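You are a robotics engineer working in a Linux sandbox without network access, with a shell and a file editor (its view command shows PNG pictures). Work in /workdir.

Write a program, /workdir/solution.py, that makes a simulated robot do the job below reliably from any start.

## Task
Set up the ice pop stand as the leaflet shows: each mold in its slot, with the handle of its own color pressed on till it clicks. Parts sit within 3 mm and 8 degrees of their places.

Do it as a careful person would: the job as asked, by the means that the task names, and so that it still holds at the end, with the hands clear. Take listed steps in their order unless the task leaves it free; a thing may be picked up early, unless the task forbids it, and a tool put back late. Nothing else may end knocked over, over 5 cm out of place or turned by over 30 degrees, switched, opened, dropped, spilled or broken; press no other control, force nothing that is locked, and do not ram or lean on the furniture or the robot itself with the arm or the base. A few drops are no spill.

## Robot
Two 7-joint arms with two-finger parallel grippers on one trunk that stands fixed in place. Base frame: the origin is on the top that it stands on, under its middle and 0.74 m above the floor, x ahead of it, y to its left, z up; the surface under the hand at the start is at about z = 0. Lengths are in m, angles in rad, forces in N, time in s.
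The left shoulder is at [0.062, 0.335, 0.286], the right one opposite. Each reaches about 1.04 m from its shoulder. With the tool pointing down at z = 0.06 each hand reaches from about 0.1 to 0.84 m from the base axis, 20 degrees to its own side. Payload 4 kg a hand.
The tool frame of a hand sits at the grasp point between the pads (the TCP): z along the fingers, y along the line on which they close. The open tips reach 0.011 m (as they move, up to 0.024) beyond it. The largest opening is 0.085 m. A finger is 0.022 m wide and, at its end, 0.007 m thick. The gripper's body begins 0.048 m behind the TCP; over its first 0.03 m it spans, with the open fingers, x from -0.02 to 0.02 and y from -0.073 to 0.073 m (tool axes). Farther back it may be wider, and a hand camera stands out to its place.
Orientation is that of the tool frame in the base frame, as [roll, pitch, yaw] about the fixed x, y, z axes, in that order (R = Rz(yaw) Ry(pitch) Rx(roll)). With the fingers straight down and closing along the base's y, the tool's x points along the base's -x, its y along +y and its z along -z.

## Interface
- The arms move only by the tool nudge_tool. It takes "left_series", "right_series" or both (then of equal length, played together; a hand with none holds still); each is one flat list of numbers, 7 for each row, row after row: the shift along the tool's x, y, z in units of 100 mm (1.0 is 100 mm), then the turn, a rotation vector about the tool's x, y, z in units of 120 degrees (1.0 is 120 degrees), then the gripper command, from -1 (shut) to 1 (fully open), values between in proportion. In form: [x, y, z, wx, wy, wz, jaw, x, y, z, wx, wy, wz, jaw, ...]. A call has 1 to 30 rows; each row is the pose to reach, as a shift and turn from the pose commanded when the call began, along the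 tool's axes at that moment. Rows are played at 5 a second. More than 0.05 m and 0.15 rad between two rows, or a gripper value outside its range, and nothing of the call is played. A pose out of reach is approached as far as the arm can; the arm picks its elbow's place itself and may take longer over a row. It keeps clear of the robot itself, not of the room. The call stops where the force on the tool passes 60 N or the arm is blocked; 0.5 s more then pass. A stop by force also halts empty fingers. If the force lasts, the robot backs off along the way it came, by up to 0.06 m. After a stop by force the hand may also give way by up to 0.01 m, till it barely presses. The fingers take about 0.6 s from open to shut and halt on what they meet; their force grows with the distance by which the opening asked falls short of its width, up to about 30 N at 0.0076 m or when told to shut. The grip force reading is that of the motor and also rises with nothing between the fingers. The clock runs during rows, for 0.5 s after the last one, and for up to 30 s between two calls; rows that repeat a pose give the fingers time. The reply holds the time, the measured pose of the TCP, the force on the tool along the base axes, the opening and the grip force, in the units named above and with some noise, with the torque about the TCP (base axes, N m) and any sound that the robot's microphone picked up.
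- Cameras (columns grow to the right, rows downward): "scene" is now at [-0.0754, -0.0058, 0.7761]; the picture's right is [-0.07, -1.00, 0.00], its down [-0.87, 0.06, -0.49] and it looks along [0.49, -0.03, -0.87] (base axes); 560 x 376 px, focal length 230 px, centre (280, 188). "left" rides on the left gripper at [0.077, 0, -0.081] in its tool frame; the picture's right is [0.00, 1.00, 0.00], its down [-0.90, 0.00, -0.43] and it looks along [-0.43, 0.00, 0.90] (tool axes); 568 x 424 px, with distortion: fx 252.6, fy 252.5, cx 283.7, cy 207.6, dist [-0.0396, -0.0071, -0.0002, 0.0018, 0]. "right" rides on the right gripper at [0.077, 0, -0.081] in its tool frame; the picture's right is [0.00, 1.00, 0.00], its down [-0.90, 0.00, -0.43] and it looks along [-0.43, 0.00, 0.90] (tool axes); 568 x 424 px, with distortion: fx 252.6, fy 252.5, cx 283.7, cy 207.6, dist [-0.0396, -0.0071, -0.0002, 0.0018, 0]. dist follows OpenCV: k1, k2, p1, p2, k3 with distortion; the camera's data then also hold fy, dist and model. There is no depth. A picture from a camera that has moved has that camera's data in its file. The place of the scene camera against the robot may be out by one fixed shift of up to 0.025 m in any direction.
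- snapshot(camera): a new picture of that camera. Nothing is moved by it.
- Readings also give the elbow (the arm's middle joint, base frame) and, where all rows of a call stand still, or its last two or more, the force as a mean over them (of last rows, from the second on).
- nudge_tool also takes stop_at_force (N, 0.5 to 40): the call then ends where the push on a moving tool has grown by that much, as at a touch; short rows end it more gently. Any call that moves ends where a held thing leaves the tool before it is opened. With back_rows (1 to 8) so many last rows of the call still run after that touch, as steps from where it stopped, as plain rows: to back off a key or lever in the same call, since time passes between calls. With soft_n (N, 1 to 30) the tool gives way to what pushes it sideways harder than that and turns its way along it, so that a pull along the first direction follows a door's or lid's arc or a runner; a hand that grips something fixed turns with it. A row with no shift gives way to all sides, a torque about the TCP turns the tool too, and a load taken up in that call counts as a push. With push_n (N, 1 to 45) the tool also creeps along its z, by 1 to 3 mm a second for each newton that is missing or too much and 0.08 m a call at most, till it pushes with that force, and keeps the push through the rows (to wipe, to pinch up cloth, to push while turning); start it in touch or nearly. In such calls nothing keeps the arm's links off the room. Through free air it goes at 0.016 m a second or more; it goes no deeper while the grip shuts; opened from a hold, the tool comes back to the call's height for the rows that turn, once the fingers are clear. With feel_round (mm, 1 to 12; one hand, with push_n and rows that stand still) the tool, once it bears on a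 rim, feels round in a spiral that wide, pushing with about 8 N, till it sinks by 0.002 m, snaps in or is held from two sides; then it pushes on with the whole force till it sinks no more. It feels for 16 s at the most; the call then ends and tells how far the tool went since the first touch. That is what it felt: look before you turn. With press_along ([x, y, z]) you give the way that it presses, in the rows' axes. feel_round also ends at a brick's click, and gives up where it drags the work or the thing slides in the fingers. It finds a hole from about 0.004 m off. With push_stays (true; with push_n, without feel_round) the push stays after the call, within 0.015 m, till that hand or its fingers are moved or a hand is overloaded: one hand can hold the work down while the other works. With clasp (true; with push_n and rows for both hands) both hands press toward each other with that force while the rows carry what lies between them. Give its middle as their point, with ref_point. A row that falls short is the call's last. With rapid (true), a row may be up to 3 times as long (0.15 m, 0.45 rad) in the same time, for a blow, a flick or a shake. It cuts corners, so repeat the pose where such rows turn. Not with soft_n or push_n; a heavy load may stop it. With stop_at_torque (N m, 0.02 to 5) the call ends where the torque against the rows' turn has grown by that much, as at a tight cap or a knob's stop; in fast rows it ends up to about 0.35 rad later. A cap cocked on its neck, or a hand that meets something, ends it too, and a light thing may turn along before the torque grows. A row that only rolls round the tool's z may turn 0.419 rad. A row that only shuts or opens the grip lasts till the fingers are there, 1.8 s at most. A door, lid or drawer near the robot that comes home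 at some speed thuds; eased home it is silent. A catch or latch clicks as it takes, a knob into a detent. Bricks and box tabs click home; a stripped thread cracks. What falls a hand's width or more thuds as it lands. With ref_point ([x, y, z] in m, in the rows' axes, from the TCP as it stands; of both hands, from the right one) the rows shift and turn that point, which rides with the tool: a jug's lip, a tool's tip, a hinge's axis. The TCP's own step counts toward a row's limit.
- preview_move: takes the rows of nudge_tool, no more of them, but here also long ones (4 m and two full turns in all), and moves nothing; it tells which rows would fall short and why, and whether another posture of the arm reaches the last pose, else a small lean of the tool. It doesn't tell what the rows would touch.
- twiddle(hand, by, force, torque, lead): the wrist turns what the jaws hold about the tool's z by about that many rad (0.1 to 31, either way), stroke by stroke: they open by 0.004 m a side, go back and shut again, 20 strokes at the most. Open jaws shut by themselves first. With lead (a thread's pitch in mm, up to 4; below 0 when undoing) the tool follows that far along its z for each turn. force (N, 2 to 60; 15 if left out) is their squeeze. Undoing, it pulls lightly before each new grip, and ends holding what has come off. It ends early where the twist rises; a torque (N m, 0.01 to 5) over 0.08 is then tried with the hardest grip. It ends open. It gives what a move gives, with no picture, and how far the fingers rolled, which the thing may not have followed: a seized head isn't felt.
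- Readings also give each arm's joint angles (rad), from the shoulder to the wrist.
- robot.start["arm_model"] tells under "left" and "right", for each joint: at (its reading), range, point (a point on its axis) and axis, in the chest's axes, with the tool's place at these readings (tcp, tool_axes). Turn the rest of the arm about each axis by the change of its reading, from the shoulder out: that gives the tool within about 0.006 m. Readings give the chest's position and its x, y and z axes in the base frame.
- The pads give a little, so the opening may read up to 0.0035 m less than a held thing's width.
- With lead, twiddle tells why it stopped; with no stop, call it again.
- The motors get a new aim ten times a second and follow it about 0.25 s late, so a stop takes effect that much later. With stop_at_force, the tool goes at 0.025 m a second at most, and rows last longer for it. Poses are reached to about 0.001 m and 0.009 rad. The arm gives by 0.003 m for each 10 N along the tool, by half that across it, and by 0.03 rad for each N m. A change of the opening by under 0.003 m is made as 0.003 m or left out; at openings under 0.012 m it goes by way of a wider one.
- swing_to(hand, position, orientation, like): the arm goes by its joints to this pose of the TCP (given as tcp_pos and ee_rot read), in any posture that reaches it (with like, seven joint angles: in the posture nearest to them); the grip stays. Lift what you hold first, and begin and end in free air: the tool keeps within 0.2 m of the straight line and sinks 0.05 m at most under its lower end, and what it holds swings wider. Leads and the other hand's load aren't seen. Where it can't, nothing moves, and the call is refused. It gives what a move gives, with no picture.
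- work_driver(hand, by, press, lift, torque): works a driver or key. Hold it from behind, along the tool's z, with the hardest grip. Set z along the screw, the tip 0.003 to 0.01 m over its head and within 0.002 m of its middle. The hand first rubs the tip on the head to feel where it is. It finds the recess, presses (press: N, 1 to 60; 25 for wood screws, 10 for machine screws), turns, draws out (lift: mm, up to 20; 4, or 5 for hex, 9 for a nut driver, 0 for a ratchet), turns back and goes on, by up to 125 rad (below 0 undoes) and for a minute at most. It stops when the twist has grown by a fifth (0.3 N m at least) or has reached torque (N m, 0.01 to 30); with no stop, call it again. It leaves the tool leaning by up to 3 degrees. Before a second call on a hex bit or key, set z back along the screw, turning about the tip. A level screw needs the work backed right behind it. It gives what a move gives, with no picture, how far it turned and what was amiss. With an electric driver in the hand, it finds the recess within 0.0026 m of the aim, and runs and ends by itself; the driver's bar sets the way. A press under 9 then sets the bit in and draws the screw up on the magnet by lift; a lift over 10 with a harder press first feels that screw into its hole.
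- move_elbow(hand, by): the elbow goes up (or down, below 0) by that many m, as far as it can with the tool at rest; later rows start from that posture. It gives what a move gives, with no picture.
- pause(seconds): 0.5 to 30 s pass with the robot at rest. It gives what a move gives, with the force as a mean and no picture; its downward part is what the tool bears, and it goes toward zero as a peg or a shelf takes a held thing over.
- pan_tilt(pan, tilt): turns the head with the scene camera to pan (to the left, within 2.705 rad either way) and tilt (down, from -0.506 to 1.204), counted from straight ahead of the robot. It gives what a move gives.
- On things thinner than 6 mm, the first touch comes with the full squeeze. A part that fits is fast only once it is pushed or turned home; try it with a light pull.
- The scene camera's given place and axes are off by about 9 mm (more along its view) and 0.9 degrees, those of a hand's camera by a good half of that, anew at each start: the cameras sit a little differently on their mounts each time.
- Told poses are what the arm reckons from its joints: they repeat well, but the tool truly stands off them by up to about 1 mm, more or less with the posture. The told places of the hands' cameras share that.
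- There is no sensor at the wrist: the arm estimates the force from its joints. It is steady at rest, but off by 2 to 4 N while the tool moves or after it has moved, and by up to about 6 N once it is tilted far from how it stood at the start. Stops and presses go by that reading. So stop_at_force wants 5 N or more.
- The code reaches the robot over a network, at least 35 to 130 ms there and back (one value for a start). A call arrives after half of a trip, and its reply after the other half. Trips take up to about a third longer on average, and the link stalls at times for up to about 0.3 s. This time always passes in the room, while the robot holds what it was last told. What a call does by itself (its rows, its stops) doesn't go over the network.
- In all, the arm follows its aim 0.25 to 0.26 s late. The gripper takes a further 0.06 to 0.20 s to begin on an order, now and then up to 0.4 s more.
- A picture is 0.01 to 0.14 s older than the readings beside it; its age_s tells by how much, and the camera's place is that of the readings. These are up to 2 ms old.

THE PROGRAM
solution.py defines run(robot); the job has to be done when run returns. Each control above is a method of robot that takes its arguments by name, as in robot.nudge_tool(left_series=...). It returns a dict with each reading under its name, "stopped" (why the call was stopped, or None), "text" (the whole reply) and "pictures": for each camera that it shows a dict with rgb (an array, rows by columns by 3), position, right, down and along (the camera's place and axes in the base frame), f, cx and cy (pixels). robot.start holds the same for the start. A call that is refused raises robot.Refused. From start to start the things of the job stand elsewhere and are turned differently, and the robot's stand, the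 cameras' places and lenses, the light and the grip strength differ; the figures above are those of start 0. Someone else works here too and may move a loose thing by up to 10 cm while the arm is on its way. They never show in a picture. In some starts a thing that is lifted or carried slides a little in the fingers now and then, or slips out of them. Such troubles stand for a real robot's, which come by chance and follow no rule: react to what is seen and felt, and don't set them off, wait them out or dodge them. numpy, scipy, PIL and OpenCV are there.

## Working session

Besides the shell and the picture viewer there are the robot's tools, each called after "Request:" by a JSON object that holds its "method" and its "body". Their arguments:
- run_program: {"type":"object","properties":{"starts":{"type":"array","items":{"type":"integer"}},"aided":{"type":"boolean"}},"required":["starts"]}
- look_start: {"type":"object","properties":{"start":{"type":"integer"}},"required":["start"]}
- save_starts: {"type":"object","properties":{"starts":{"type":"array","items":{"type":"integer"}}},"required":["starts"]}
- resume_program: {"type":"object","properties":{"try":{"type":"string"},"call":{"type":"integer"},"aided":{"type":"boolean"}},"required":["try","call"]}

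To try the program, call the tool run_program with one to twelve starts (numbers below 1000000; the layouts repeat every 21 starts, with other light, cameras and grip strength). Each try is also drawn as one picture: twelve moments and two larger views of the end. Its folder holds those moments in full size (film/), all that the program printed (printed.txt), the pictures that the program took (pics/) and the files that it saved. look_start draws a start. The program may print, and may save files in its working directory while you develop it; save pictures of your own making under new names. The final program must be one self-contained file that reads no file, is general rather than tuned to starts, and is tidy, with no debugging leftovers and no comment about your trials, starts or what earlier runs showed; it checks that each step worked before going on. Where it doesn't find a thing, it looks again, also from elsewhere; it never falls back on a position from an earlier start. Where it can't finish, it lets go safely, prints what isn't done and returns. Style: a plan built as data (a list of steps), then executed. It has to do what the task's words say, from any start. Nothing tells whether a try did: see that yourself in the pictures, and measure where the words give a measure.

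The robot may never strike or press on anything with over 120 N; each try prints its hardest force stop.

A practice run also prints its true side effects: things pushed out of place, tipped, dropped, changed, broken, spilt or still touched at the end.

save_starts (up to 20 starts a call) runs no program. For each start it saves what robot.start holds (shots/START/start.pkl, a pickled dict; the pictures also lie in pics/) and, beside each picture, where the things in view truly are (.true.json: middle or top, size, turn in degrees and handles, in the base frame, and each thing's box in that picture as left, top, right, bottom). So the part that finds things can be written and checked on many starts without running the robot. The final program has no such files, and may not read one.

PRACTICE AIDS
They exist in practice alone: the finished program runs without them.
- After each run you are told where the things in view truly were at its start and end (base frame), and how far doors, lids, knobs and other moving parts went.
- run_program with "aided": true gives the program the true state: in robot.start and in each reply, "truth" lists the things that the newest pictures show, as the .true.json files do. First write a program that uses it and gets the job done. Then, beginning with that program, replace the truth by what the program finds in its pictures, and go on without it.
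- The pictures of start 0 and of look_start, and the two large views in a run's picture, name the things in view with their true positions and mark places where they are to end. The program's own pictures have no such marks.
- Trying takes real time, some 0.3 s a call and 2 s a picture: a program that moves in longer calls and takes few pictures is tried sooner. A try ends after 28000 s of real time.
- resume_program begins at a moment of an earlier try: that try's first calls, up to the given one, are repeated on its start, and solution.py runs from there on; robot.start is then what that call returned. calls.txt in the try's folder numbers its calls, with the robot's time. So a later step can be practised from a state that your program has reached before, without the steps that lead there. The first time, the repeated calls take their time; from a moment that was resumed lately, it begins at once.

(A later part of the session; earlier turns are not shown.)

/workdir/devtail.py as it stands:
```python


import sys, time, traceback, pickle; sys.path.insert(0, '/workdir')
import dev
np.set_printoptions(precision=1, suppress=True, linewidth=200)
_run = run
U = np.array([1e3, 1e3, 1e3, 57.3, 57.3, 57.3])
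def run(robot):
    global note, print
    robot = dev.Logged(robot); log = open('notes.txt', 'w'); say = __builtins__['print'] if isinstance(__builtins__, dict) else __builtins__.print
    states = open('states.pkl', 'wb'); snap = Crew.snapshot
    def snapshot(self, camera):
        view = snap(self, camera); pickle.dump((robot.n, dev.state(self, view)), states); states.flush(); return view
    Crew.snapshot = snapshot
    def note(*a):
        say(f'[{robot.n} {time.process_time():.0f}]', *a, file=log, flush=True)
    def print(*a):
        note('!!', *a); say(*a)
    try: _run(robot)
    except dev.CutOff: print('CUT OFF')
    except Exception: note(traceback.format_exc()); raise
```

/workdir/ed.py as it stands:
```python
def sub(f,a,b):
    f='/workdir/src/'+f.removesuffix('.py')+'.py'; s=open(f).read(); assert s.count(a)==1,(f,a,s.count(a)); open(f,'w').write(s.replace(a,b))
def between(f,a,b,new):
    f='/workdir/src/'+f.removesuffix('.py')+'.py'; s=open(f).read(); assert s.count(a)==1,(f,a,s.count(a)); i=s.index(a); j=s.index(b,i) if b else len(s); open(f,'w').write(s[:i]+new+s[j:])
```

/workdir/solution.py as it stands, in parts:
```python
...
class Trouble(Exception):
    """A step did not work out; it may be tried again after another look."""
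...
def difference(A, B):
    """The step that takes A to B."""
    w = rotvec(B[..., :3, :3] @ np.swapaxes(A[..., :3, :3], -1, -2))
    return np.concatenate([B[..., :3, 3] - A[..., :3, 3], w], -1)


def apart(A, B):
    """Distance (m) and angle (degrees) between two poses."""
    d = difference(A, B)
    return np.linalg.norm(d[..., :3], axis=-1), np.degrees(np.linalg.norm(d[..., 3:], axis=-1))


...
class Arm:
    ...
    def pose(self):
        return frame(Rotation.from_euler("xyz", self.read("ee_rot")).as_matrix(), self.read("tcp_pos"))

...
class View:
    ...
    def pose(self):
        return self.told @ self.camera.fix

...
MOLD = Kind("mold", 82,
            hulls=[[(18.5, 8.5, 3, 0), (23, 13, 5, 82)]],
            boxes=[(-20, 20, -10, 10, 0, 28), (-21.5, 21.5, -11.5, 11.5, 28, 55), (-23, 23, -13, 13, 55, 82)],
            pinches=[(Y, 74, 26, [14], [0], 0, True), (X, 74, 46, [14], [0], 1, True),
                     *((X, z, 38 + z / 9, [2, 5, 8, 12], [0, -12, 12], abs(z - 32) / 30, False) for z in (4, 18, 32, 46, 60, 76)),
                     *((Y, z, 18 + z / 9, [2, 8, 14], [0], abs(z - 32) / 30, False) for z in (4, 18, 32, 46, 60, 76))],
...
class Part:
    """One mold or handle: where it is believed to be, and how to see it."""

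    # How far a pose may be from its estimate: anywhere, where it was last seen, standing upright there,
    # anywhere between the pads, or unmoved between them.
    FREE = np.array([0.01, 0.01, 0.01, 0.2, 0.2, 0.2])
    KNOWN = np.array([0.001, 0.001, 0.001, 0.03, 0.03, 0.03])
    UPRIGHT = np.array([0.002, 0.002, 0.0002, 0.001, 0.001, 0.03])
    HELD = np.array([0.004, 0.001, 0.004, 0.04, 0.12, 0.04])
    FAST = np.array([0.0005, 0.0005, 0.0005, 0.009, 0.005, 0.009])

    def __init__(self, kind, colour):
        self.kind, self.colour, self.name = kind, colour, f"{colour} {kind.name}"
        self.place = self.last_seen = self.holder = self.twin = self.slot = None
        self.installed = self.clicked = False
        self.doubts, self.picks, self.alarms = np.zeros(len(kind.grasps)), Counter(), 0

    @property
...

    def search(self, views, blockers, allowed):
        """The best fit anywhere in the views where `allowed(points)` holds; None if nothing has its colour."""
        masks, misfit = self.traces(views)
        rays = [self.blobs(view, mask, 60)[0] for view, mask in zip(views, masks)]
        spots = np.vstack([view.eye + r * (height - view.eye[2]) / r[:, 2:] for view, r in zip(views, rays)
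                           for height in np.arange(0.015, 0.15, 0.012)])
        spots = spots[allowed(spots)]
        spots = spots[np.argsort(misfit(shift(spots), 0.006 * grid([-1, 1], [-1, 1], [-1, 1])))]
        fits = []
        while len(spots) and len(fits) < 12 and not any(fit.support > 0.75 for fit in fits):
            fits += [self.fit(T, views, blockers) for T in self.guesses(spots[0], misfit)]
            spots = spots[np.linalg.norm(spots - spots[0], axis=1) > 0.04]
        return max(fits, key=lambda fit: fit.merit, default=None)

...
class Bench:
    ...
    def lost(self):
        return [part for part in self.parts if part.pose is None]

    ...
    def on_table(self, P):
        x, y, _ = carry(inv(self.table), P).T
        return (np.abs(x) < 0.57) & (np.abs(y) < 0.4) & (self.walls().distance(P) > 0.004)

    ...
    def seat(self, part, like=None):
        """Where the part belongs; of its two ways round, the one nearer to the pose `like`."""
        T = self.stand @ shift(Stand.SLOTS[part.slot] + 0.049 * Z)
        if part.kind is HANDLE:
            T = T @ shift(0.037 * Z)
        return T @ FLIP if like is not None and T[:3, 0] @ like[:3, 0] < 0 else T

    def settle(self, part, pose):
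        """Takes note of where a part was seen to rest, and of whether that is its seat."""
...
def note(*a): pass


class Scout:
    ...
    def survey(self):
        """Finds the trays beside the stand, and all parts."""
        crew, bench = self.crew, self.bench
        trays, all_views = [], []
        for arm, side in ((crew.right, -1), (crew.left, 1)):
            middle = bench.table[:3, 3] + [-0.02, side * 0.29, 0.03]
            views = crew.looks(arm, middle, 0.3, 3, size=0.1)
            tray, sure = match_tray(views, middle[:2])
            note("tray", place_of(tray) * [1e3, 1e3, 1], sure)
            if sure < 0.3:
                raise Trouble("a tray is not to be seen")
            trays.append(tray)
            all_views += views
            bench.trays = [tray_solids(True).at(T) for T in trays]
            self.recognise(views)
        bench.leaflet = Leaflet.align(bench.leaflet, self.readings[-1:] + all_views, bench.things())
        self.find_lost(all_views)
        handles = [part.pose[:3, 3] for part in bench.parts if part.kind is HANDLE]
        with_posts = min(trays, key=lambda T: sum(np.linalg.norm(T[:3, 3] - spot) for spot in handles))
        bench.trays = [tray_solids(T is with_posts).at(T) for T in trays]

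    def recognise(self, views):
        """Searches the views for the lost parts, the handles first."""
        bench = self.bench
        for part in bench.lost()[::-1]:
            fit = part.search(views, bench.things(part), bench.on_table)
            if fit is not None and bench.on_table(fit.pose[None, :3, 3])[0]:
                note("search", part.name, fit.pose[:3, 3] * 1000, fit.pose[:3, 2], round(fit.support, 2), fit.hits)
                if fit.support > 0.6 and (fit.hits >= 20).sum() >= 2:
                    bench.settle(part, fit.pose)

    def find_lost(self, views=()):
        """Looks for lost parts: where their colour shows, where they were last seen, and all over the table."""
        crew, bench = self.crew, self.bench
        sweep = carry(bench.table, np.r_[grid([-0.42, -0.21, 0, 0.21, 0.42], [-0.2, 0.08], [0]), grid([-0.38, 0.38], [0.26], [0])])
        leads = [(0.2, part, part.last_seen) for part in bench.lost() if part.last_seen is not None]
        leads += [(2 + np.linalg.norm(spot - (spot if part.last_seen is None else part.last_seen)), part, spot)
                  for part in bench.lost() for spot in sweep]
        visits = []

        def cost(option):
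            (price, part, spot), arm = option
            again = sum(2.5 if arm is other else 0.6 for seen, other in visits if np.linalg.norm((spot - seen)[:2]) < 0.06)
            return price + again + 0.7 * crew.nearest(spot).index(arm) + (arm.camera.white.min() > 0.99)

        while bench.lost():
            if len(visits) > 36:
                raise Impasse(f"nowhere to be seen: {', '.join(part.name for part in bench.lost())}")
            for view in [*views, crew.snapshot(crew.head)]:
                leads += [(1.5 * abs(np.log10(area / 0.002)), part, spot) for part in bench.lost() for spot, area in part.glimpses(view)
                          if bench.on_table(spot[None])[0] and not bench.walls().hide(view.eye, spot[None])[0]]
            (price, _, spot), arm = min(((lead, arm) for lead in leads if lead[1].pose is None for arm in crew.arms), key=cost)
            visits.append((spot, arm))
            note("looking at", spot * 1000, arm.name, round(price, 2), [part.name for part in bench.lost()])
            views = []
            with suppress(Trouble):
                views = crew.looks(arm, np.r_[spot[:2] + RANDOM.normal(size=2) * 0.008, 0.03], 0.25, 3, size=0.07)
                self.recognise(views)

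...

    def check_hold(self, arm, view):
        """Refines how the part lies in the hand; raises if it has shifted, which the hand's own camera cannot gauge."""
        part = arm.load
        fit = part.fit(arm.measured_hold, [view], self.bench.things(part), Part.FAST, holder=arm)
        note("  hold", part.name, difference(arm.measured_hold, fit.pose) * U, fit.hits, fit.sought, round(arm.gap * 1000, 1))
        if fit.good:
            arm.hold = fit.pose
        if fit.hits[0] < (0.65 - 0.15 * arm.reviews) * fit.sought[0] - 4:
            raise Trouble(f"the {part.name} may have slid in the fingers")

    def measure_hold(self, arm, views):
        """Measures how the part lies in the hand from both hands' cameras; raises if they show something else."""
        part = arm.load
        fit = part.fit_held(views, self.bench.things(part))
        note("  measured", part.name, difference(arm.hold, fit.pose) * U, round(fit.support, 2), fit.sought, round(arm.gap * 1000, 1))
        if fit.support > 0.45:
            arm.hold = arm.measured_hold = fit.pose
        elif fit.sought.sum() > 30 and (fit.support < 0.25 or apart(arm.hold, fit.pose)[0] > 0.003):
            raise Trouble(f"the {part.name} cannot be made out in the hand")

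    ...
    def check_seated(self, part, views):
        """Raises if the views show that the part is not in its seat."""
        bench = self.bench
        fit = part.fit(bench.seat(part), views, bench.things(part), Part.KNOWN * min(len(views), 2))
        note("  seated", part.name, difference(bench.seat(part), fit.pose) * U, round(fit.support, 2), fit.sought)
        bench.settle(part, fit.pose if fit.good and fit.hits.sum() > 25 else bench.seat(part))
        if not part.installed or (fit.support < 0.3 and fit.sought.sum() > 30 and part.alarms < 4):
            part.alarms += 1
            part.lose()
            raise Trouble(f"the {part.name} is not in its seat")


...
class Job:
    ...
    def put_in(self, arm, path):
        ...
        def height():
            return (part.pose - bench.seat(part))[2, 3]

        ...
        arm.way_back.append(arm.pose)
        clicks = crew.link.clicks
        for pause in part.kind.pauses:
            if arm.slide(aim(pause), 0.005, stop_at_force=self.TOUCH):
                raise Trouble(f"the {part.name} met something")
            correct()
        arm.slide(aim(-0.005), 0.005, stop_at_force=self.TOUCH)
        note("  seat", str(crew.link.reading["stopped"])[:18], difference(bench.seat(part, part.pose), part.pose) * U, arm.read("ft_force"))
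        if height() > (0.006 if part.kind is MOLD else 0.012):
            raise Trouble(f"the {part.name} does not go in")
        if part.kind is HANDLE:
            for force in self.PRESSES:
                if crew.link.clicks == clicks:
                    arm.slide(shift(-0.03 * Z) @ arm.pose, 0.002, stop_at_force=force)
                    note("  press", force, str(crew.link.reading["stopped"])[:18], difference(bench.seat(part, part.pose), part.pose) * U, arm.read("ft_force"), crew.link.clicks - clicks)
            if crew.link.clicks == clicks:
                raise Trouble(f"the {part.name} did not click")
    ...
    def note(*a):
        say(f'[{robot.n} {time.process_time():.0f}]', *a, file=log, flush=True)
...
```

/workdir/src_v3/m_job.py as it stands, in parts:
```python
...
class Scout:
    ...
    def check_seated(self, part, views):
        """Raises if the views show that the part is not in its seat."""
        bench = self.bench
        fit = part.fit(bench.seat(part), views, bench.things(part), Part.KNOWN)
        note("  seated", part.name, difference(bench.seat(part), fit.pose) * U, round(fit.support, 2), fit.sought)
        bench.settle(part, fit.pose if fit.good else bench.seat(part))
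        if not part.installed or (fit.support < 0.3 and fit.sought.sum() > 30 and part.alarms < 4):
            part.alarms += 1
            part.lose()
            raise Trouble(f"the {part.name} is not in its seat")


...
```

```bash
cd /workdir && python3 - <<'EOF'
from ed import *
sub('i_parts','''    # anywhere between the pads, or unmoved between them.''','''    # anywhere between the pads, slid along them, or unmoved between them.''')
sub('i_parts','''    FAST = np.array(''','''    SLID = np.array([0.004, 0.0005, 0.004, 0.009, 0.03, 0.009])
    FAST = np.array(''')
sub('i_parts','''    def search(self, views, blockers, allowed):
        """The best fit anywhere in the views where `allowed(points)` holds; None if nothing has its colour."""''','''    def search(self, views, blockers, allowed, likely):
        """The best fit in the pose `likely`, or anywhere in the views where `allowed(points)` holds."""''')
sub('i_parts','''        fits = []
        while len(spots)''','''        fits = [self.fit(likely, views, blockers, 2 * self.KNOWN)]
        while len(spots)''')
sub('i_parts','''return max(fits, key=lambda fit: fit.merit, default=None)''','''return max(fits, key=lambda fit: fit.merit * (1.2 if fit is fits[0] else 1))''')
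between('m_job','    def recognise(','    def find_lost(','''    def recognise(self, views, support=0.6):
        """Searches the views for the lost parts, the handles first."""
        bench = self.bench
        for part in bench.lost()[::-1]:
            fit = part.search(views, bench.things(part), bench.on_table, bench.seat(part))
            note("search", part.name, fit.pose[:3, 3] * 1000, fit.pose[:3, 2], round(fit.support, 2), fit.hits)
            if fit.support > support and (fit.hits >= 20).sum() >= 2 and bench.on_table(fit.pose[None, :3, 3])[0]:
                bench.settle(part, fit.pose)

''')
sub('m_job','''                self.recognise(views)

    def check_around''','''                self.recognise(views, 0.6 - 0.005 * len(visits))

    def check_around''')
between('m_job','    def check_hold(','    def measure_hold(','''    def check_hold(self, arm, view):
        """Refines how the part lies in the hand; raises if it has shifted, which the hand's own camera cannot gauge."""
        part, things = arm.load, self.bench.things(arm.load)
        fit = part.fit(arm.measured_hold, [view], things, Part.FAST, holder=arm)
        slid = part.fit(arm.measured_hold, [view], things, Part.SLID, (16, 10, 5, 3, 2), arm)
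        note("  hold", part.name, difference(arm.measured_hold, fit.pose) * U, fit.hits, slid.hits, fit.sought, round(apart(fit.pose, slid.pose)[0] * 1000, 1), round(arm.gap * 1000, 1))
        if fit.good:
            arm.hold = fit.pose
        hits, sought = fit.hits[0], fit.sought[0]
        if (hits < (0.5 - 0.12 * arm.reviews) * sought - 4
                or (slid.hits[0] - hits > (1 + arm.reviews) * (3 + 0.05 * sought) and apart(fit.pose, slid.pose)[0] > 0.002)):
            raise Trouble(f"the {part.name} may have slid in the fingers")

''')
sub('m_job','''        fit = part.fit(bench.seat(part), views, bench.things(part), Part.KNOWN * min(len(views), 2))
''','''        fit = part.fit(bench.seat(part), views, bench.things(part), Part.KNOWN)
        if (fit.hits > 20).sum() > 1:
            fit = part.fit(bench.seat(part), views, bench.things(part), 2 * Part.KNOWN)
''')
sub('m_job','''if height() > (0.006 if part.kind is MOLD else 0.012):''','''if height() > 0.0055 + 0.0015 * arm.reviews:''')
EOF
grep -n "last_seen\|\.search(" src/*.py t*.py | grep -v "^t[0-9]" ; ./mkdev.sh; cat mkdev.sh build.sh; grep -c . solution.py; grep "!!" runs/016_start14/notes.txt | cut -c1-130
```

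```text
src/i_parts.py:15:        self.place = self.last_seen = self.holder = self.twin = self.slot = None
src/i_parts.py:25:            self.last_seen = self.pose[:3, 3] * [1, 1, 0]
src/m_job.py:80:            fit = part.search(views, bench.things(part), bench.on_table, bench.seat(part))
src/m_job.py:89:        leads = [(0.2, part, part.last_seen) for part in bench.lost() if part.last_seen is not None]
src/m_job.py:90:        leads += [(2 + np.linalg.norm(spot - (spot if part.last_seen is None else part.last_seen)), part, spot)
#!/bin/sh
# development solution: core + logging
cd /workdir; ./build.sh; cat core.py devtail.py > solution.py
#!/bin/sh
cd /workdir
python3 - <<'PY'
import glob
parts=[open(f).read().strip('\n') for f in sorted(glob.glob('src/*.py'))]
open('core.py','w').write('\n\n\n'.join(parts)+'\n')
PY
1629
[77 18] !! put the back row's molds in: the orange mold may have slid in the fingers
[193 25] !! check the molds: the red mold is not in its seat
[218 29] !! press the back row's handles on: the yellow handle may have slid in the fingers
[300 41] !! press the back row's handles on: the orange handle may have slid in the fingers
[311 42] !! press the back row's handles on: the orange mold is not in its seat
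[319 47] !! press the back row's handles on: no free route for the left arm
[387 60] !! press the back row's handles on: the orange mold is not in its seat
[423 66] !! press the back row's handles on: no longer in place: orange handle
[437 68] !! press the back row's handles on: no longer in place: orange handle
[481 73] !! press the back row's handles on: the orange mold is not in its seat
[549 84] !! press the back row's handles on: the orange handle may have slid in the fingers
[577 88] !! press the back row's handles on: the orange handle may have slid in the fingers
[586 89] !! press the back row's handles on: the orange mold is not in its seat
[599 91] !! press the back row's handles on: the orange handle slipped out of the hand
[641 96] !! press the back row's handles on: no longer in place: orange handle
[670 102] !! press the back row's handles on: the orange handle cannot be made out in the hand
[698 105] !! press the back row's handles on: no longer in place: orange handle
[745 109] !! press the back row's handles on: the orange handle may have slid in the fingers
[762 110] !! press the back row's handles on: the orange handle may have slid in the fingers
```

Request:
{"method": "run_program", "body": {"starts": [0,14,16,20,22,23,25,27,30,31,32,33], "aided": true}}

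```text
start 0: the program ran to its end; ended at 1031 s after 553 calls; force stops 0; side effects: none; picture: runs/017_start0/film.png
truly, at the start (base frame, m): ice pop mold middle [0.372, 0.31, 0.045], turned -90.0 degrees; ice pop mold middle [0.17, 0.28, 0.041], turned -159.0 degrees; ice pop mold middle [0.338, 0.145, 0.045], turned 111.0 degrees; ice pop mold middle [0.191, 0.126, 0.041], turned 122.0 degrees; ice pop mold middle [0.253, 0.401, 0.041], turned 64.0 degrees; ice pop mold middle [0.338, 0.22, 0.045], turned 134.0 degrees; ice pop handle middle [0.347, -0.471, 0.023], turned -178.0 degrees; ice pop handle middle [0.273, -0.496, 0.019], turned 9.0 degrees; ice pop handle middle [0.303, -0.298, 0.023], turned 114.0 degrees; ice pop handle middle [0.423, -0.49, 0.019], turned 86.0 degrees; ice pop handle middle [0.41, -0.166, 0.019], turned -20.0 degrees; ice pop handle middle [0.203, -0.411, 0.014], turned 108.0 degrees; parts tray middle [0.33, -0.348, 0.018], turned -90.0 degrees; leaflet middle [0.579, -0.034, 0.133], turned -92.0 degrees; ice pop stand middle [0.315, -0.063, 0.024], turned -90.0 degrees; parts tray middle [0.33, 0.222, 0.007], turned -90.0 degrees
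truly, at the end (base frame, m): ice pop mold middle [0.346, 0.009, 0.049], turned -90.0 degrees; ice pop mold middle [0.347, -0.063, 0.049], turned 90.0 degrees; ice pop mold middle [0.347, -0.135, 0.049], turned 90.0 degrees; ice pop mold middle [0.284, 0.009, 0.049], turned 90.0 degrees; ice pop mold middle [0.285, -0.063, 0.049], turned 90.0 degrees; ice pop mold middle [0.284, -0.135, 0.049], turned 90.0 degrees; ice pop handle middle [0.346, 0.009, 0.086], turned 90.0 degrees; ice pop handle middle [0.347, -0.063, 0.086], turned 90.0 degrees; ice pop handle middle [0.347, -0.135, 0.086], turned 91.0 degrees; ice pop handle middle [0.284, 0.009, 0.086], turned 90.0 degrees; ice pop handle middle [0.285, -0.063, 0.086], turned -90.0 degrees; ice pop handle middle [0.284, -0.135, 0.086], turned 90.0 degrees; parts tray middle [0.33, -0.348, 0.018], turned -90.0 degrees
put the front row's molds in: no longer in place: blue mold
put the front row's molds in: no longer in place: blue mold
press the back row's handles on: the orange handle may have slid in the fingers
press the back row's handles on: the red handle may have slid in the fingers
press the back row's handles on: the red handle may have slid in the fingers

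start 14: the program ran to its end; ended at 896 s after 513 calls; force stops 0; side effects: none; picture: runs/017_start14/film.png
truly, at the start (base frame, m): ice pop mold middle [0.383, 0.274, 0.045], turned -93.0 degrees; ice pop mold middle [0.19, 0.163, 0.041], turned 108.0 degrees; ice pop mold middle [0.331, 0.195, 0.045], turned -166.0 degrees; ice pop mold middle [0.265, 0.124, 0.045], turned -99.0 degrees; ice pop mold middle [0.122, 0.259, 0.041], turned -61.0 degrees; ice pop mold middle [0.328, 0.087, 0.045], turned 83.0 degrees; ice pop handle middle [0.351, -0.378, 0.023], turned -87.0 degrees; ice pop handle middle [0.261, -0.462, 0.027], turned 177.0 degrees; ice pop handle middle [0.257, -0.56, 0.019], turned -25.0 degrees; ice pop handle middle [0.392, -0.446, 0.023], turned -134.0 degrees; ice pop handle middle [0.351, -0.293, 0.023], turned -67.0 degrees; ice pop handle middle [0.225, -0.394, 0.017], turned 76.0 degrees; leaflet middle [0.575, -0.138, 0.133], turned -90.0 degrees; parts tray middle [0.333, -0.394, 0.018], turned -88.0 degrees; ice pop stand middle [0.315, -0.113, 0.024], turned -90.0 degrees; parts tray middle [0.336, 0.189, 0.007], turned -93.0 degrees
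truly, at the end (base frame, m): ice pop mold middle [0.346, -0.04, 0.049], turned -90.0 degrees; ice pop mold middle [0.346, -0.112, 0.049], turned 90.0 degrees; ice pop mold middle [0.346, -0.184, 0.049], turned -90.0 degrees; ice pop mold middle [0.284, -0.041, 0.049], turned -90.0 degrees; ice pop mold middle [0.284, -0.113, 0.049], turned 90.0 degrees; ice pop mold middle [0.284, -0.184, 0.049], turned 90.0 degrees; ice pop handle middle [0.346, -0.04, 0.086], turned 90.0 degrees; ice pop handle middle [0.346, -0.112, 0.086], turned -89.0 degrees; ice pop handle middle [0.346, -0.184, 0.086], turned 90.0 degrees; ice pop handle middle [0.284, -0.041, 0.086], turned 90.0 degrees; ice pop handle middle [0.284, -0.113, 0.086], turned 90.0 degrees; ice pop handle middle [0.284, -0.184, 0.086], turned 90.0 degrees; parts tray middle [0.333, -0.394, 0.018], turned -88.0 degrees
put the front row's molds in: the blue mold may have slid in the fingers
put the front row's molds in: the green mold may have slid in the fingers
check the molds: the green mold is not in its seat
press the back row's handles on: the red handle has slid in the fingers

start 16: the program ran to its end; ended at 867 s after 497 calls; force stops 0; side effects: none; picture: runs/017_start16/film.png
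truly, at the start (base frame, m): ice pop mold middle [0.372, 0.26, 0.045], turned -90.0 degrees; ice pop mold middle [0.146, 0.279, 0.041], turned 166.0 degrees; ice pop mold middle [0.34, 0.099, 0.045], turned 57.0 degrees; ice pop mold middle [0.21, 0.08, 0.041], turned -102.0 degrees; ice pop mold middle [0.181, 0.171, 0.041], turned -145.0 degrees; ice pop mold middle [0.372, 0.172, 0.045], turned -90.0 degrees; ice pop handle middle [0.394, -0.377, 0.022], turned -102.0 degrees; ice pop handle middle [0.283, -0.457, 0.023], turned -43.0 degrees; ice pop handle middle [0.288, -0.398, 0.055], turned -90.0 degrees; ice pop handle middle [0.349, -0.49, 0.022], turned -33.0 degrees; ice pop handle middle [0.296, -0.281, 0.022], turned -168.0 degrees; ice pop handle middle [0.219, -0.388, 0.014], turned 72.0 degrees; leaflet middle [0.581, -0.115, 0.133], turned -88.0 degrees; parts tray middle [0.33, -0.398, 0.018], turned -90.0 degrees; ice pop stand middle [0.315, -0.113, 0.024], turned -90.0 degrees; parts tray middle [0.33, 0.172, 0.007], turned -90.0 degrees
truly, at the end (base frame, m): ice pop mold middle [0.346, -0.041, 0.049], turned -90.0 degrees; ice pop mold middle [0.346, -0.113, 0.049], turned -90.0 degrees; ice pop mold middle [0.346, -0.185, 0.049], turned 89.0 degrees; ice pop mold middle [0.284, -0.041, 0.049], turned -90.0 degrees; ice pop mold middle [0.284, -0.113, 0.049], turned 90.0 degrees; ice pop mold middle [0.284, -0.186, 0.049], turned -90.0 degrees; ice pop handle middle [0.346, -0.041, 0.086], turned 90.0 degrees; ice pop handle middle [0.346, -0.113, 0.086], turned -90.0 degrees; ice pop handle middle [0.346, -0.185, 0.086], turned -91.0 degrees; ice pop handle middle [0.284, -0.041, 0.086], turned -90.0 degrees; ice pop handle middle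 [0.284, -0.113, 0.086], turned 90.0 degrees; ice pop handle middle [0.284, -0.186, 0.086], turned 89.0 degrees; parts tray middle [0.33, -0.398, 0.018], turned -90.0 degrees
put the back row's molds in: the orange mold does not go in
put the back row's molds in: the orange mold may have slid in the fingers
put the back row's molds in: the orange mold may have slid in the fingers
press the back row's handles on: the red handle may have slid in the fingers
press the front row's handles on: the green handle may have slid in the fingers

start 20: the program ran to its end; ended at 779 s after 455 calls; force stops 0; side effects: none; picture: runs/017_start20/film.png
truly, at the start (base frame, m): ice pop mold middle [0.372, 0.46, 0.045], turned -90.0 degrees; ice pop mold middle [0.208, 0.354, 0.041], turned -76.0 degrees; ice pop mold middle [0.31, 0.333, 0.045], turned 19.0 degrees; ice pop mold middle [0.275, 0.549, 0.041], turned -173.0 degrees; ice pop mold middle [0.316, 0.411, 0.045], turned -150.0 degrees; ice pop handle middle [0.375, -0.167, 0.022], turned 111.0 degrees; ice pop handle middle [0.235, -0.184, 0.019], turned -85.0 degrees; ice pop handle middle [0.219, -0.114, 0.019], turned -119.0 degrees; ice pop handle middle [0.464, -0.239, 0.019], turned -61.0 degrees; ice pop handle middle [0.425, -0.011, 0.019], turned -48.0 degrees; ice pop handle middle [0.249, -0.367, 0.019], turned 112.0 degrees; ice pop stand middle [0.315, 0.087, 0.024], turned -90.0 degrees; leaflet middle [0.576, 0.07, 0.133], turned -82.0 degrees; parts tray middle [0.33, -0.198, 0.018], turned -90.0 degrees; parts tray middle [0.33, 0.372, 0.007], turned -90.0 degrees
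truly, at the end (base frame, m): ice pop mold middle [0.346, 0.159, 0.049], turned -90.0 degrees; ice pop mold middle [0.345, 0.087, 0.049], turned -90.0 degrees; ice pop mold middle [0.347, 0.015, 0.049], turned 90.0 degrees; ice pop mold middle [0.284, 0.159, 0.049], turned -90.0 degrees; ice pop mold middle [0.284, 0.087, 0.049], turned 90.0 degrees; ice pop mold middle [0.284, 0.016, 0.049], turned -90.0 degrees; ice pop handle middle [0.346, 0.159, 0.086], turned 89.0 degrees; ice pop handle middle [0.345, 0.087, 0.086], turned 90.0 degrees; ice pop handle middle [0.347, 0.015, 0.086], turned 90.0 degrees; ice pop handle middle [0.284, 0.159, 0.086], turned -90.0 degrees; ice pop handle middle [0.284, 0.087, 0.086], turned -90.0 degrees; ice pop handle middle [0.284, 0.016, 0.086], turned 90.0 degrees; parts tray middle [0.33, 0.372, 0.007], turned -90.0 degrees; parts tray middle [0.33, -0.198, 0.018], turned -90.0 degrees; ice pop stand middle [0.315, 0.087, 0.024], turned -90.0 degrees
truly, parts that move: tall freezer door turns from 0 (shut) to 112 (open) degrees: 0 at the start, 0 to 0 on the way, 0 at the end

start 22: the program ran to its end; ended at 1066 s after 583 calls; force stops 0; side effects: none; picture: runs/017_start22/film.png
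truly, at the start (base frame, m): ice pop mold middle [0.372, 0.46, 0.045], turned -90.0 degrees; ice pop mold middle [0.288, 0.46, 0.045], turned -90.0 degrees; ice pop mold middle [0.372, 0.284, 0.045], turned -90.0 degrees; ice pop mold middle [0.178, 0.313, 0.041], turned 155.0 degrees; ice pop mold middle [0.339, 0.353, 0.045], turned -88.0 degrees; ice pop handle middle [0.378, -0.216, 0.055], turned -88.0 degrees; ice pop handle middle [0.268, -0.361, 0.019], turned 1.0 degrees; ice pop handle middle [0.294, -0.265, 0.022], turned -137.0 degrees; ice pop handle middle [0.391, -0.335, 0.023], turned 164.0 degrees; ice pop handle middle [0.329, -0.108, 0.023], turned -12.0 degrees; ice pop handle middle [0.132, -0.134, 0.019], turned 41.0 degrees; leaflet middle [0.577, 0.137, 0.133], turned -81.0 degrees; parts tray middle [0.336, -0.217, 0.018], turned -88.0 degrees; parts tray middle [0.33, 0.372, 0.007], turned -90.0 degrees; ice pop stand middle [0.315, 0.087, 0.024], turned -90.0 degrees
truly, at the end (base frame, m): ice pop mold middle [0.347, 0.159, 0.049], turned -91.0 degrees; ice pop mold middle [0.347, 0.087, 0.049], turned 90.0 degrees; ice pop mold middle [0.346, 0.014, 0.049], turned -91.0 degrees; ice pop mold middle [0.285, 0.16, 0.049], turned 90.0 degrees; ice pop mold middle [0.285, 0.087, 0.049], turned -90.0 degrees; ice pop mold middle [0.284, 0.016, 0.049], turned -91.0 degrees; ice pop handle middle [0.347, 0.159, 0.086], turned -91.0 degrees; ice pop handle middle [0.347, 0.087, 0.086], turned 89.0 degrees; ice pop handle middle [0.346, 0.014, 0.086], turned 89.0 degrees; ice pop handle middle [0.285, 0.16, 0.086], turned -89.0 degrees; ice pop handle middle [0.285, 0.087, 0.086], turned 90.0 degrees; ice pop handle middle [0.284, 0.016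, 0.086], turned -91.0 degrees; parts tray middle [0.33, 0.372, 0.007], turned -90.0 degrees; parts tray middle [0.336, -0.217, 0.018], turned -88.0 degrees; leaflet middle [0.577, 0.137, 0.133], turned -81.0 degrees; ice pop stand middle [0.316, 0.087, 0.024], turned -90.0 degrees
put the back row's molds in: the orange mold slipped out of the hand
put the back row's molds in: the orange mold does not go in
put the back row's molds in: the red mold slipped out of the hand
put the back row's molds in: the red mold may have slid in the fingers
put the front row's molds in: the purple mold may have slid in the fingers
put the front row's molds in: the purple mold may have slid in the fingers
put the front row's molds in: the green mold may have slid in the fingers

start 23: the program ran to its end; ended at 907 s after 495 calls; force stops 0; side effects: none; picture: runs/017_start23/film.png
truly, at the start (base frame, m): ice pop mold middle [0.384, 0.358, 0.045], turned -92.0 degrees; ice pop mold middle [0.228, 0.407, 0.041], turned 103.0 degrees; ice pop mold middle [0.354, 0.208, 0.045], turned -124.0 degrees; ice pop mold middle [0.276, 0.334, 0.045], turned -69.0 degrees; ice pop mold middle [0.138, 0.247, 0.041], turned 90.0 degrees; ice pop mold middle [0.383, 0.306, 0.045], turned -176.0 degrees; ice pop handle middle [0.372, -0.298, 0.055], turned -90.0 degrees; ice pop handle middle [0.209, -0.455, 0.019], turned 37.0 degrees; ice pop handle middle [0.265, -0.364, 0.022], turned 102.0 degrees; ice pop handle middle [0.359, -0.409, 0.023], turned 5.0 degrees; ice pop handle middle [0.372, -0.21, 0.055], turned -90.0 degrees; ice pop handle middle [0.3, -0.262, 0.023], turned 29.0 degrees; parts tray middle [0.339, 0.272, 0.007], turned -92.0 degrees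; parts tray middle [0.33, -0.298, 0.018], turned -90.0 degrees; leaflet middle [0.58, -0.013, 0.133], turned -90.0 degrees; ice pop stand middle [0.315, -0.013, 0.024], turned -90.0 degrees
truly, at the end (base frame, m): ice pop mold middle [0.346, 0.058, 0.049], turned -89.0 degrees; ice pop mold middle [0.346, -0.013, 0.049], turned 90.0 degrees; ice pop mold middle [0.346, -0.085, 0.049], turned -90.0 degrees; ice pop mold middle [0.285, 0.059, 0.049], turned -90.0 degrees; ice pop mold middle [0.284, -0.013, 0.049], turned 90.0 degrees; ice pop mold middle [0.284, -0.085, 0.049], turned 90.0 degrees; ice pop handle middle [0.346, 0.058, 0.086], turned -90.0 degrees; ice pop handle middle [0.346, -0.013, 0.086], turned -91.0 degrees; ice pop handle middle [0.346, -0.085, 0.086], turned -90.0 degrees; ice pop handle middle [0.285, 0.059, 0.086], turned 91.0 degrees; ice pop handle middle [0.284, -0.013, 0.086], turned -90.0 degrees; ice pop handle middle [0.284, -0.085, 0.086], turned 90.0 degrees; parts tray middle [0.33, -0.298, 0.018], turned -90.0 degrees; parts tray middle [0.339, 0.272, 0.007], turned -92.0 degrees
put the front row's molds in: the blue mold may have slid in the fingers
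put the front row's molds in: the green mold may have slid in the fingers
press the back row's handles on: the yellow handle may have slid in the fingers
press the back row's handles on: the orange handle may have slid in the fingers
press the front row's handles on: the blue handle may have slid in the fingers

start 25: the program ran to its end; ended at 1164 s after 594 calls; force stops 0; side effects: none; picture: runs/017_start25/film.png
truly, at the start (base frame, m): ice pop mold middle [0.374, 0.277, 0.045], turned -91.0 degrees; ice pop mold middle [0.265, 0.302, 0.045], turned 74.0 degrees; ice pop mold middle [0.33, 0.1, 0.045], turned 180.0 degrees; ice pop mold middle [0.125, 0.141, 0.041], turned -157.0 degrees; ice pop mold middle [0.288, 0.191, 0.045], turned -91.0 degrees; ice pop mold middle [0.372, 0.189, 0.045], turned -91.0 degrees; ice pop handle middle [0.344, -0.296, 0.023], turned -83.0 degrees; ice pop handle middle [0.288, -0.486, 0.055], turned -90.0 degrees; ice pop handle middle [0.385, -0.552, 0.017], turned 164.0 degrees; ice pop handle middle [0.303, -0.417, 0.023], turned 6.0 degrees; ice pop handle middle [0.22, -0.421, 0.019], turned -39.0 degrees; leaflet middle [0.579, -0.162, 0.133], turned -82.0 degrees; parts tray middle [0.33, -0.398, 0.018], turned -90.0 degrees; ice pop stand middle [0.315, -0.113, 0.024], turned -90.0 degrees; parts tray middle [0.33, 0.19, 0.007], turned -91.0 degrees
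truly, at the end (base frame, m): ice pop mold middle [0.346, -0.042, 0.049], turned -90.0 degrees; ice pop mold middle [0.346, -0.114, 0.049], turned 90.0 degrees; ice pop mold middle [0.346, -0.187, 0.049], turned -90.0 degrees; ice pop mold middle [0.285, -0.041, 0.049], turned 90.0 degrees; ice pop mold middle [0.285, -0.114, 0.049], turned -90.0 degrees; ice pop mold middle [0.284, -0.186, 0.049], turned 90.0 degrees; ice pop handle middle [0.346, -0.042, 0.086], turned 90.0 degrees; ice pop handle middle [0.346, -0.114, 0.086], turned -90.0 degrees; ice pop handle middle [0.346, -0.187, 0.086], turned 90.0 degrees; ice pop handle middle [0.285, -0.041, 0.086], turned 90.0 degrees; ice pop handle middle [0.285, -0.114, 0.086], turned -91.0 degrees; ice pop handle middle [0.284, -0.186, 0.086], turned 90.0 degrees; parts tray middle [0.33, -0.398, 0.018], turned -90.0 degrees; parts tray middle [0.33, 0.19, 0.007], turned -91.0 degrees; ice pop stand middle [0.315, -0.114, 0.024], turned -90.0 degrees
put the back row's molds in: the orange mold may have slid in the fingers
put the back row's molds in: the red mold may have slid in the fingers
put the back row's molds in: the red mold may have slid in the fingers
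check the molds: the red mold is not in its seat
check the molds: the orange mold is not in its seat
check the molds: the orange mold is not in its seat
press the front row's handles on: the blue handle may have slid in the fingers
press the front row's handles on: the green handle slipped out of the hand
press the front row's handles on: no part of this step can be picked up
press the front row's handles on: no part of this step can be picked up
press the front row's handles on: no part of this step can be picked up
press the front row's handles on: no part of this step can be picked up

start 27: the program ran to its end; ended at 1016 s after 565 calls; force stops 0; side effects: none; picture: runs/017_start27/film.png
truly, at the start (base frame, m): ice pop mold middle [0.398, 0.239, 0.045], turned 94.0 degrees; ice pop mold middle [0.205, 0.247, 0.041], turned -76.0 degrees; ice pop mold middle [0.333, 0.238, 0.045], turned -96.0 degrees; ice pop mold middle [0.184, 0.134, 0.041], turned 120.0 degrees; ice pop mold middle [0.292, 0.352, 0.041], turned 143.0 degrees; ice pop mold middle [0.372, 0.172, 0.045], turned -90.0 degrees; ice pop handle middle [0.34, -0.447, 0.018], turned -176.0 degrees; ice pop handle middle [0.299, -0.585, 0.019], turned -14.0 degrees; ice pop handle middle [0.315, -0.5, 0.022], turned 94.0 degrees; ice pop handle middle [0.398, -0.462, 0.023], turned -95.0 degrees; ice pop handle middle [0.393, -0.357, 0.023], turned -130.0 degrees; ice pop handle middle [0.212, -0.382, 0.019], turned -95.0 degrees; leaflet middle [0.58, -0.13, 0.133], turned -89.0 degrees; parts tray middle [0.33, -0.398, 0.018], turned -90.0 degrees; ice pop stand middle [0.315, -0.113, 0.024], turned -90.0 degrees; parts tray middle [0.33, 0.172, 0.007], turned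 -90.0 degrees
truly, at the end (base frame, m): ice pop mold middle [0.345, -0.04, 0.049], turned 90.0 degrees; ice pop mold middle [0.346, -0.113, 0.049], turned -90.0 degrees; ice pop mold middle [0.346, -0.185, 0.049], turned -90.0 degrees; ice pop mold middle [0.284, -0.041, 0.049], turned 90.0 degrees; ice pop mold middle [0.284, -0.113, 0.049], turned 91.0 degrees; ice pop mold middle [0.284, -0.184, 0.049], turned -90.0 degrees; ice pop handle middle [0.345, -0.04, 0.086], turned -90.0 degrees; ice pop handle middle [0.346, -0.113, 0.086], turned 91.0 degrees; ice pop handle middle [0.346, -0.185, 0.086], turned 91.0 degrees; ice pop handle middle [0.284, -0.041, 0.086], turned 90.0 degrees; ice pop handle middle [0.284, -0.113, 0.086], turned 91.0 degrees; ice pop handle middle [0.284, -0.184, 0.086], turned -91.0 degrees; parts tray middle [0.331, -0.398, 0.018], turned -90.0 degrees
put the front row's molds in: the purple mold may have slid in the fingers
put the front row's molds in: the blue mold slipped out of the hand
put the front row's molds in: the blue mold may have slid in the fingers
press the back row's handles on: the red handle may have slid in the fingers
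press the front row's handles on: the purple handle may have slid in the fingers
press the front row's handles on: the blue handle may have slid in the fingers

start 30: the program ran to its end; ended at 965 s after 530 calls; force stops 1, the hardest at 60 N; side effects: none; picture: runs/017_start30/film.png
truly, at the start (base frame, m): ice pop mold middle [0.372, 0.26, 0.045], turned -90.0 degrees; ice pop mold middle [0.188, 0.09, 0.041], turned 65.0 degrees; ice pop mold middle [0.372, 0.084, 0.045], turned -90.0 degrees; ice pop mold middle [0.192, 0.267, 0.041], turned -17.0 degrees; ice pop mold middle [0.202, 0.175, 0.041], turned -125.0 degrees; ice pop mold middle [0.372, 0.172, 0.045], turned -90.0 degrees; ice pop handle middle [0.346, -0.396, 0.023], turned -151.0 degrees; ice pop handle middle [0.29, -0.516, 0.021], turned 140.0 degrees; ice pop handle middle [0.215, -0.381, 0.014], turned 53.0 degrees; ice pop handle middle [0.386, -0.553, 0.014], turned -174.0 degrees; ice pop handle middle [0.342, -0.315, 0.023], turned -151.0 degrees; ice pop handle middle [0.288, -0.31, 0.055], turned -90.0 degrees; parts tray middle [0.33, -0.398, 0.018], turned -90.0 degrees; leaflet middle [0.578, -0.119, 0.133], turned -86.0 degrees; ice pop stand middle [0.315, -0.113, 0.024], turned -90.0 degrees; parts tray middle [0.33, 0.172, 0.007], turned -90.0 degrees
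truly, at the end (base frame, m): ice pop mold middle [0.345, -0.041, 0.049], turned -90.0 degrees; ice pop mold middle [0.345, -0.113, 0.049], turned 90.0 degrees; ice pop mold middle [0.346, -0.185, 0.049], turned -90.0 degrees; ice pop mold middle [0.283, -0.041, 0.049], turned -90.0 degrees; ice pop mold middle [0.284, -0.114, 0.049], turned -90.0 degrees; ice pop mold middle [0.284, -0.185, 0.049], turned -90.0 degrees; ice pop handle middle [0.345, -0.041, 0.086], turned 90.0 degrees; ice pop handle middle [0.345, -0.113, 0.086], turned 90.0 degrees; ice pop handle middle [0.346, -0.185, 0.086], turned 90.0 degrees; ice pop handle middle [0.283, -0.041, 0.086], turned -91.0 degrees; ice pop handle middle [0.284, -0.114, 0.086], turned 91.0 degrees; ice pop handle middle [0.284, -0.185, 0.086], turned -90.0 degrees; parts tray middle [0.33, -0.398, 0.018], turned -90.0 degrees; parts tray middle [0.33, 0.172, 0.007], turned -90.0 degrees; ice pop stand middle [0.314, -0.113, 0.024], turned -90.0 degrees; leaflet middle [0.578, -0.119, 0.133], turned -86.0 degrees
put the front row's molds in: the purple mold may have slid in the fingers
put the front row's molds in: the green mold may have slid in the fingers
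press the back row's handles on: the red handle has slid in the fingers
press the back row's handles on: the fingers did not get hold of the yellow handle
press the front row's handles on: the blue handle has slid in the fingers
press the front row's handles on: the blue handle has slid in the fingers

start 31: the program ran to its end; ended at 779 s after 448 calls; force stops 0; side effects: none; picture: runs/017_start31/film.png
truly, at the start (base frame, m): ice pop mold middle [0.328, 0.235, 0.045], turned -90.0 degrees; ice pop mold middle [0.136, 0.134, 0.041], turned 172.0 degrees; ice pop mold middle [0.372, 0.084, 0.045], turned -90.0 degrees; ice pop mold middle [0.173, 0.32, 0.041], turned -77.0 degrees; ice pop mold middle [0.206, 0.083, 0.041], turned 129.0 degrees; ice pop mold middle [0.372, 0.172, 0.045], turned -90.0 degrees; ice pop handle middle [0.362, -0.405, 0.055], turned -93.0 degrees; ice pop handle middle [0.213, -0.386, 0.019], turned -32.0 degrees; ice pop handle middle [0.448, -0.511, 0.019], turned 94.0 degrees; ice pop handle middle [0.338, -0.281, 0.024], turned 169.0 degrees; ice pop handle middle [0.255, -0.576, 0.014], turned -166.0 degrees; parts tray middle [0.32, -0.403, 0.018], turned -93.0 degrees; leaflet middle [0.579, -0.141, 0.133], turned -79.0 degrees; parts tray middle [0.33, 0.172, 0.007], turned -90.0 degrees; ice pop stand middle [0.315, -0.113, 0.024], turned -90.0 degrees
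truly, at the end (base frame, m): ice pop mold middle [0.347, -0.04, 0.049], turned -90.0 degrees; ice pop mold middle [0.346, -0.113, 0.049], turned 90.0 degrees; ice pop mold middle [0.346, -0.184, 0.049], turned -90.0 degrees; ice pop mold middle [0.283, -0.04, 0.049], turned -90.0 degrees; ice pop mold middle [0.283, -0.113, 0.049], turned -90.0 degrees; ice pop mold middle [0.284, -0.185, 0.049], turned -90.0 degrees; ice pop handle middle [0.347, -0.04, 0.086], turned -90.0 degrees; ice pop handle middle [0.346, -0.113, 0.086], turned 90.0 degrees; ice pop handle middle [0.346, -0.184, 0.086], turned 90.0 degrees; ice pop handle middle [0.283, -0.04, 0.086], turned 89.0 degrees; ice pop handle middle [0.283, -0.113, 0.086], turned 89.0 degrees; ice pop handle middle [0.284, -0.185, 0.086], turned 89.0 degrees; parts tray middle [0.32, -0.403, 0.018], turned -93.0 degrees; ice pop stand middle [0.315, -0.113, 0.024], turned -90.0 degrees

start 32: the program ran to its end; ended at 841 s after 464 calls; force stops 0; side effects: none; picture: runs/017_start32/film.png
truly, at the start (base frame, m): ice pop mold middle [0.372, 0.41, 0.045], turned -90.0 degrees; ice pop mold middle [0.271, 0.367, 0.045], turned 16.0 degrees; ice pop mold middle [0.378, 0.268, 0.045], turned 176.0 degrees; ice pop mold middle [0.23, 0.508, 0.041], turned -31.0 degrees; ice pop mold middle [0.177, 0.265, 0.041], turned -76.0 degrees; ice pop mold middle [0.372, 0.322, 0.045], turned -90.0 degrees; ice pop handle middle [0.399, -0.352, 0.023], turned 102.0 degrees; ice pop handle middle [0.283, -0.432, 0.019], turned -131.0 degrees; ice pop handle middle [0.3, -0.131, 0.028], turned 122.0 degrees; ice pop handle middle [0.317, -0.329, 0.023], turned 67.0 degrees; ice pop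 handle middle [0.442, -0.304, 0.019], turned -150.0 degrees; ice pop handle middle [0.13, -0.179, 0.019], turned 157.0 degrees; ice pop stand middle [0.315, 0.037, 0.024], turned -90.0 degrees; parts tray middle [0.33, -0.248, 0.018], turned -90.0 degrees; leaflet middle [0.58, 0.098, 0.133], turned -97.0 degrees
truly, at the end (base frame, m): ice pop mold middle [0.347, 0.108, 0.049], turned -90.0 degrees; ice pop mold middle [0.347, 0.036, 0.049], turned 90.0 degrees; ice pop mold middle [0.347, -0.035, 0.049], turned 90.0 degrees; ice pop mold middle [0.285, 0.109, 0.049], turned 90.0 degrees; ice pop mold middle [0.285, 0.036, 0.049], turned -90.0 degrees; ice pop mold middle [0.284, -0.035, 0.049], turned -90.0 degrees; ice pop handle middle [0.347, 0.108, 0.086], turned 90.0 degrees; ice pop handle middle [0.347, 0.036, 0.086], turned 90.0 degrees; ice pop handle middle [0.347, -0.035, 0.086], turned 90.0 degrees; ice pop handle middle [0.285, 0.109, 0.086], turned 90.0 degrees; ice pop handle middle [0.285, 0.036, 0.086], turned -91.0 degrees; ice pop handle middle [0.284, -0.035, 0.086], turned 90.0 degrees; parts tray middle [0.33, -0.248, 0.018], turned -90.0 degrees; parts tray middle [0.33, 0.322, 0.007], turned -90.0 degrees

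start 33: the program ran to its end; ended at 1220 s after 656 calls; force stops 0; side effects: none; picture: runs/017_start33/film.png
truly, at the start (base frame, m): ice pop mold middle [0.375, 0.275, 0.045], turned -88.0 degrees; ice pop mold middle [0.189, 0.183, 0.041], turned 31.0 degrees; ice pop mold middle [0.381, 0.099, 0.045], turned -88.0 degrees; ice pop mold middle [0.297, 0.096, 0.045], turned -88.0 degrees; ice pop mold middle [0.227, 0.323, 0.041], turned 164.0 degrees; ice pop mold middle [0.329, 0.178, 0.045], turned -66.0 degrees; ice pop handle middle [0.403, -0.4, 0.024], turned 98.0 degrees; ice pop handle middle [0.198, -0.371, 0.014], turned 72.0 degrees; ice pop handle middle [0.231, -0.529, 0.014], turned 102.0 degrees; ice pop handle middle [0.574, -0.512, 0.019], turned -98.0 degrees; ice pop handle middle [0.34, -0.317, 0.023], turned 168.0 degrees; ice pop handle middle [0.294, -0.447, 0.022], turned -122.0 degrees; leaflet middle [0.578, -0.153, 0.133], turned -93.0 degrees; parts tray middle [0.331, -0.387, 0.018], turned -90.0 degrees; ice pop stand middle [0.315, -0.113, 0.024], turned -90.0 degrees; parts tray middle [0.336, 0.186, 0.007], turned -88.0 degrees
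truly, at the end (base frame, m): ice pop mold middle [0.346, -0.042, 0.049], turned -90.0 degrees; ice pop mold middle [0.345, -0.114, 0.049], turned -90.0 degrees; ice pop mold middle [0.345, -0.186, 0.049], turned -90.0 degrees; ice pop mold middle [0.283, -0.042, 0.049], turned -90.0 degrees; ice pop mold middle [0.284, -0.114, 0.049], turned -90.0 degrees; ice pop mold middle [0.284, -0.185, 0.049], turned -90.0 degrees; ice pop handle middle [0.346, -0.042, 0.086], turned -90.0 degrees; ice pop handle middle [0.345, -0.114, 0.086], turned -90.0 degrees; ice pop handle middle [0.345, -0.186, 0.086], turned -90.0 degrees; ice pop handle middle [0.283, -0.042, 0.086], turned -89.0 degrees; ice pop handle middle [0.284, -0.114, 0.086], turned 90.0 degrees; ice pop handle middle [0.284, -0.185, 0.086], turned -89.0 degrees; parts tray middle [0.331, -0.388, 0.018], turned -90.0 degrees
put the front row's molds in: the blue mold may have slid in the fingers
press the back row's handles on: the red handle may have slid in the fingers
press the front row's handles on: the purple handle did not click
press the front row's handles on: the purple mold is not in its seat
press the front row's handles on: the purple handle may have slid in the fingers
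press the front row's handles on: the purple mold is not in its seat
```

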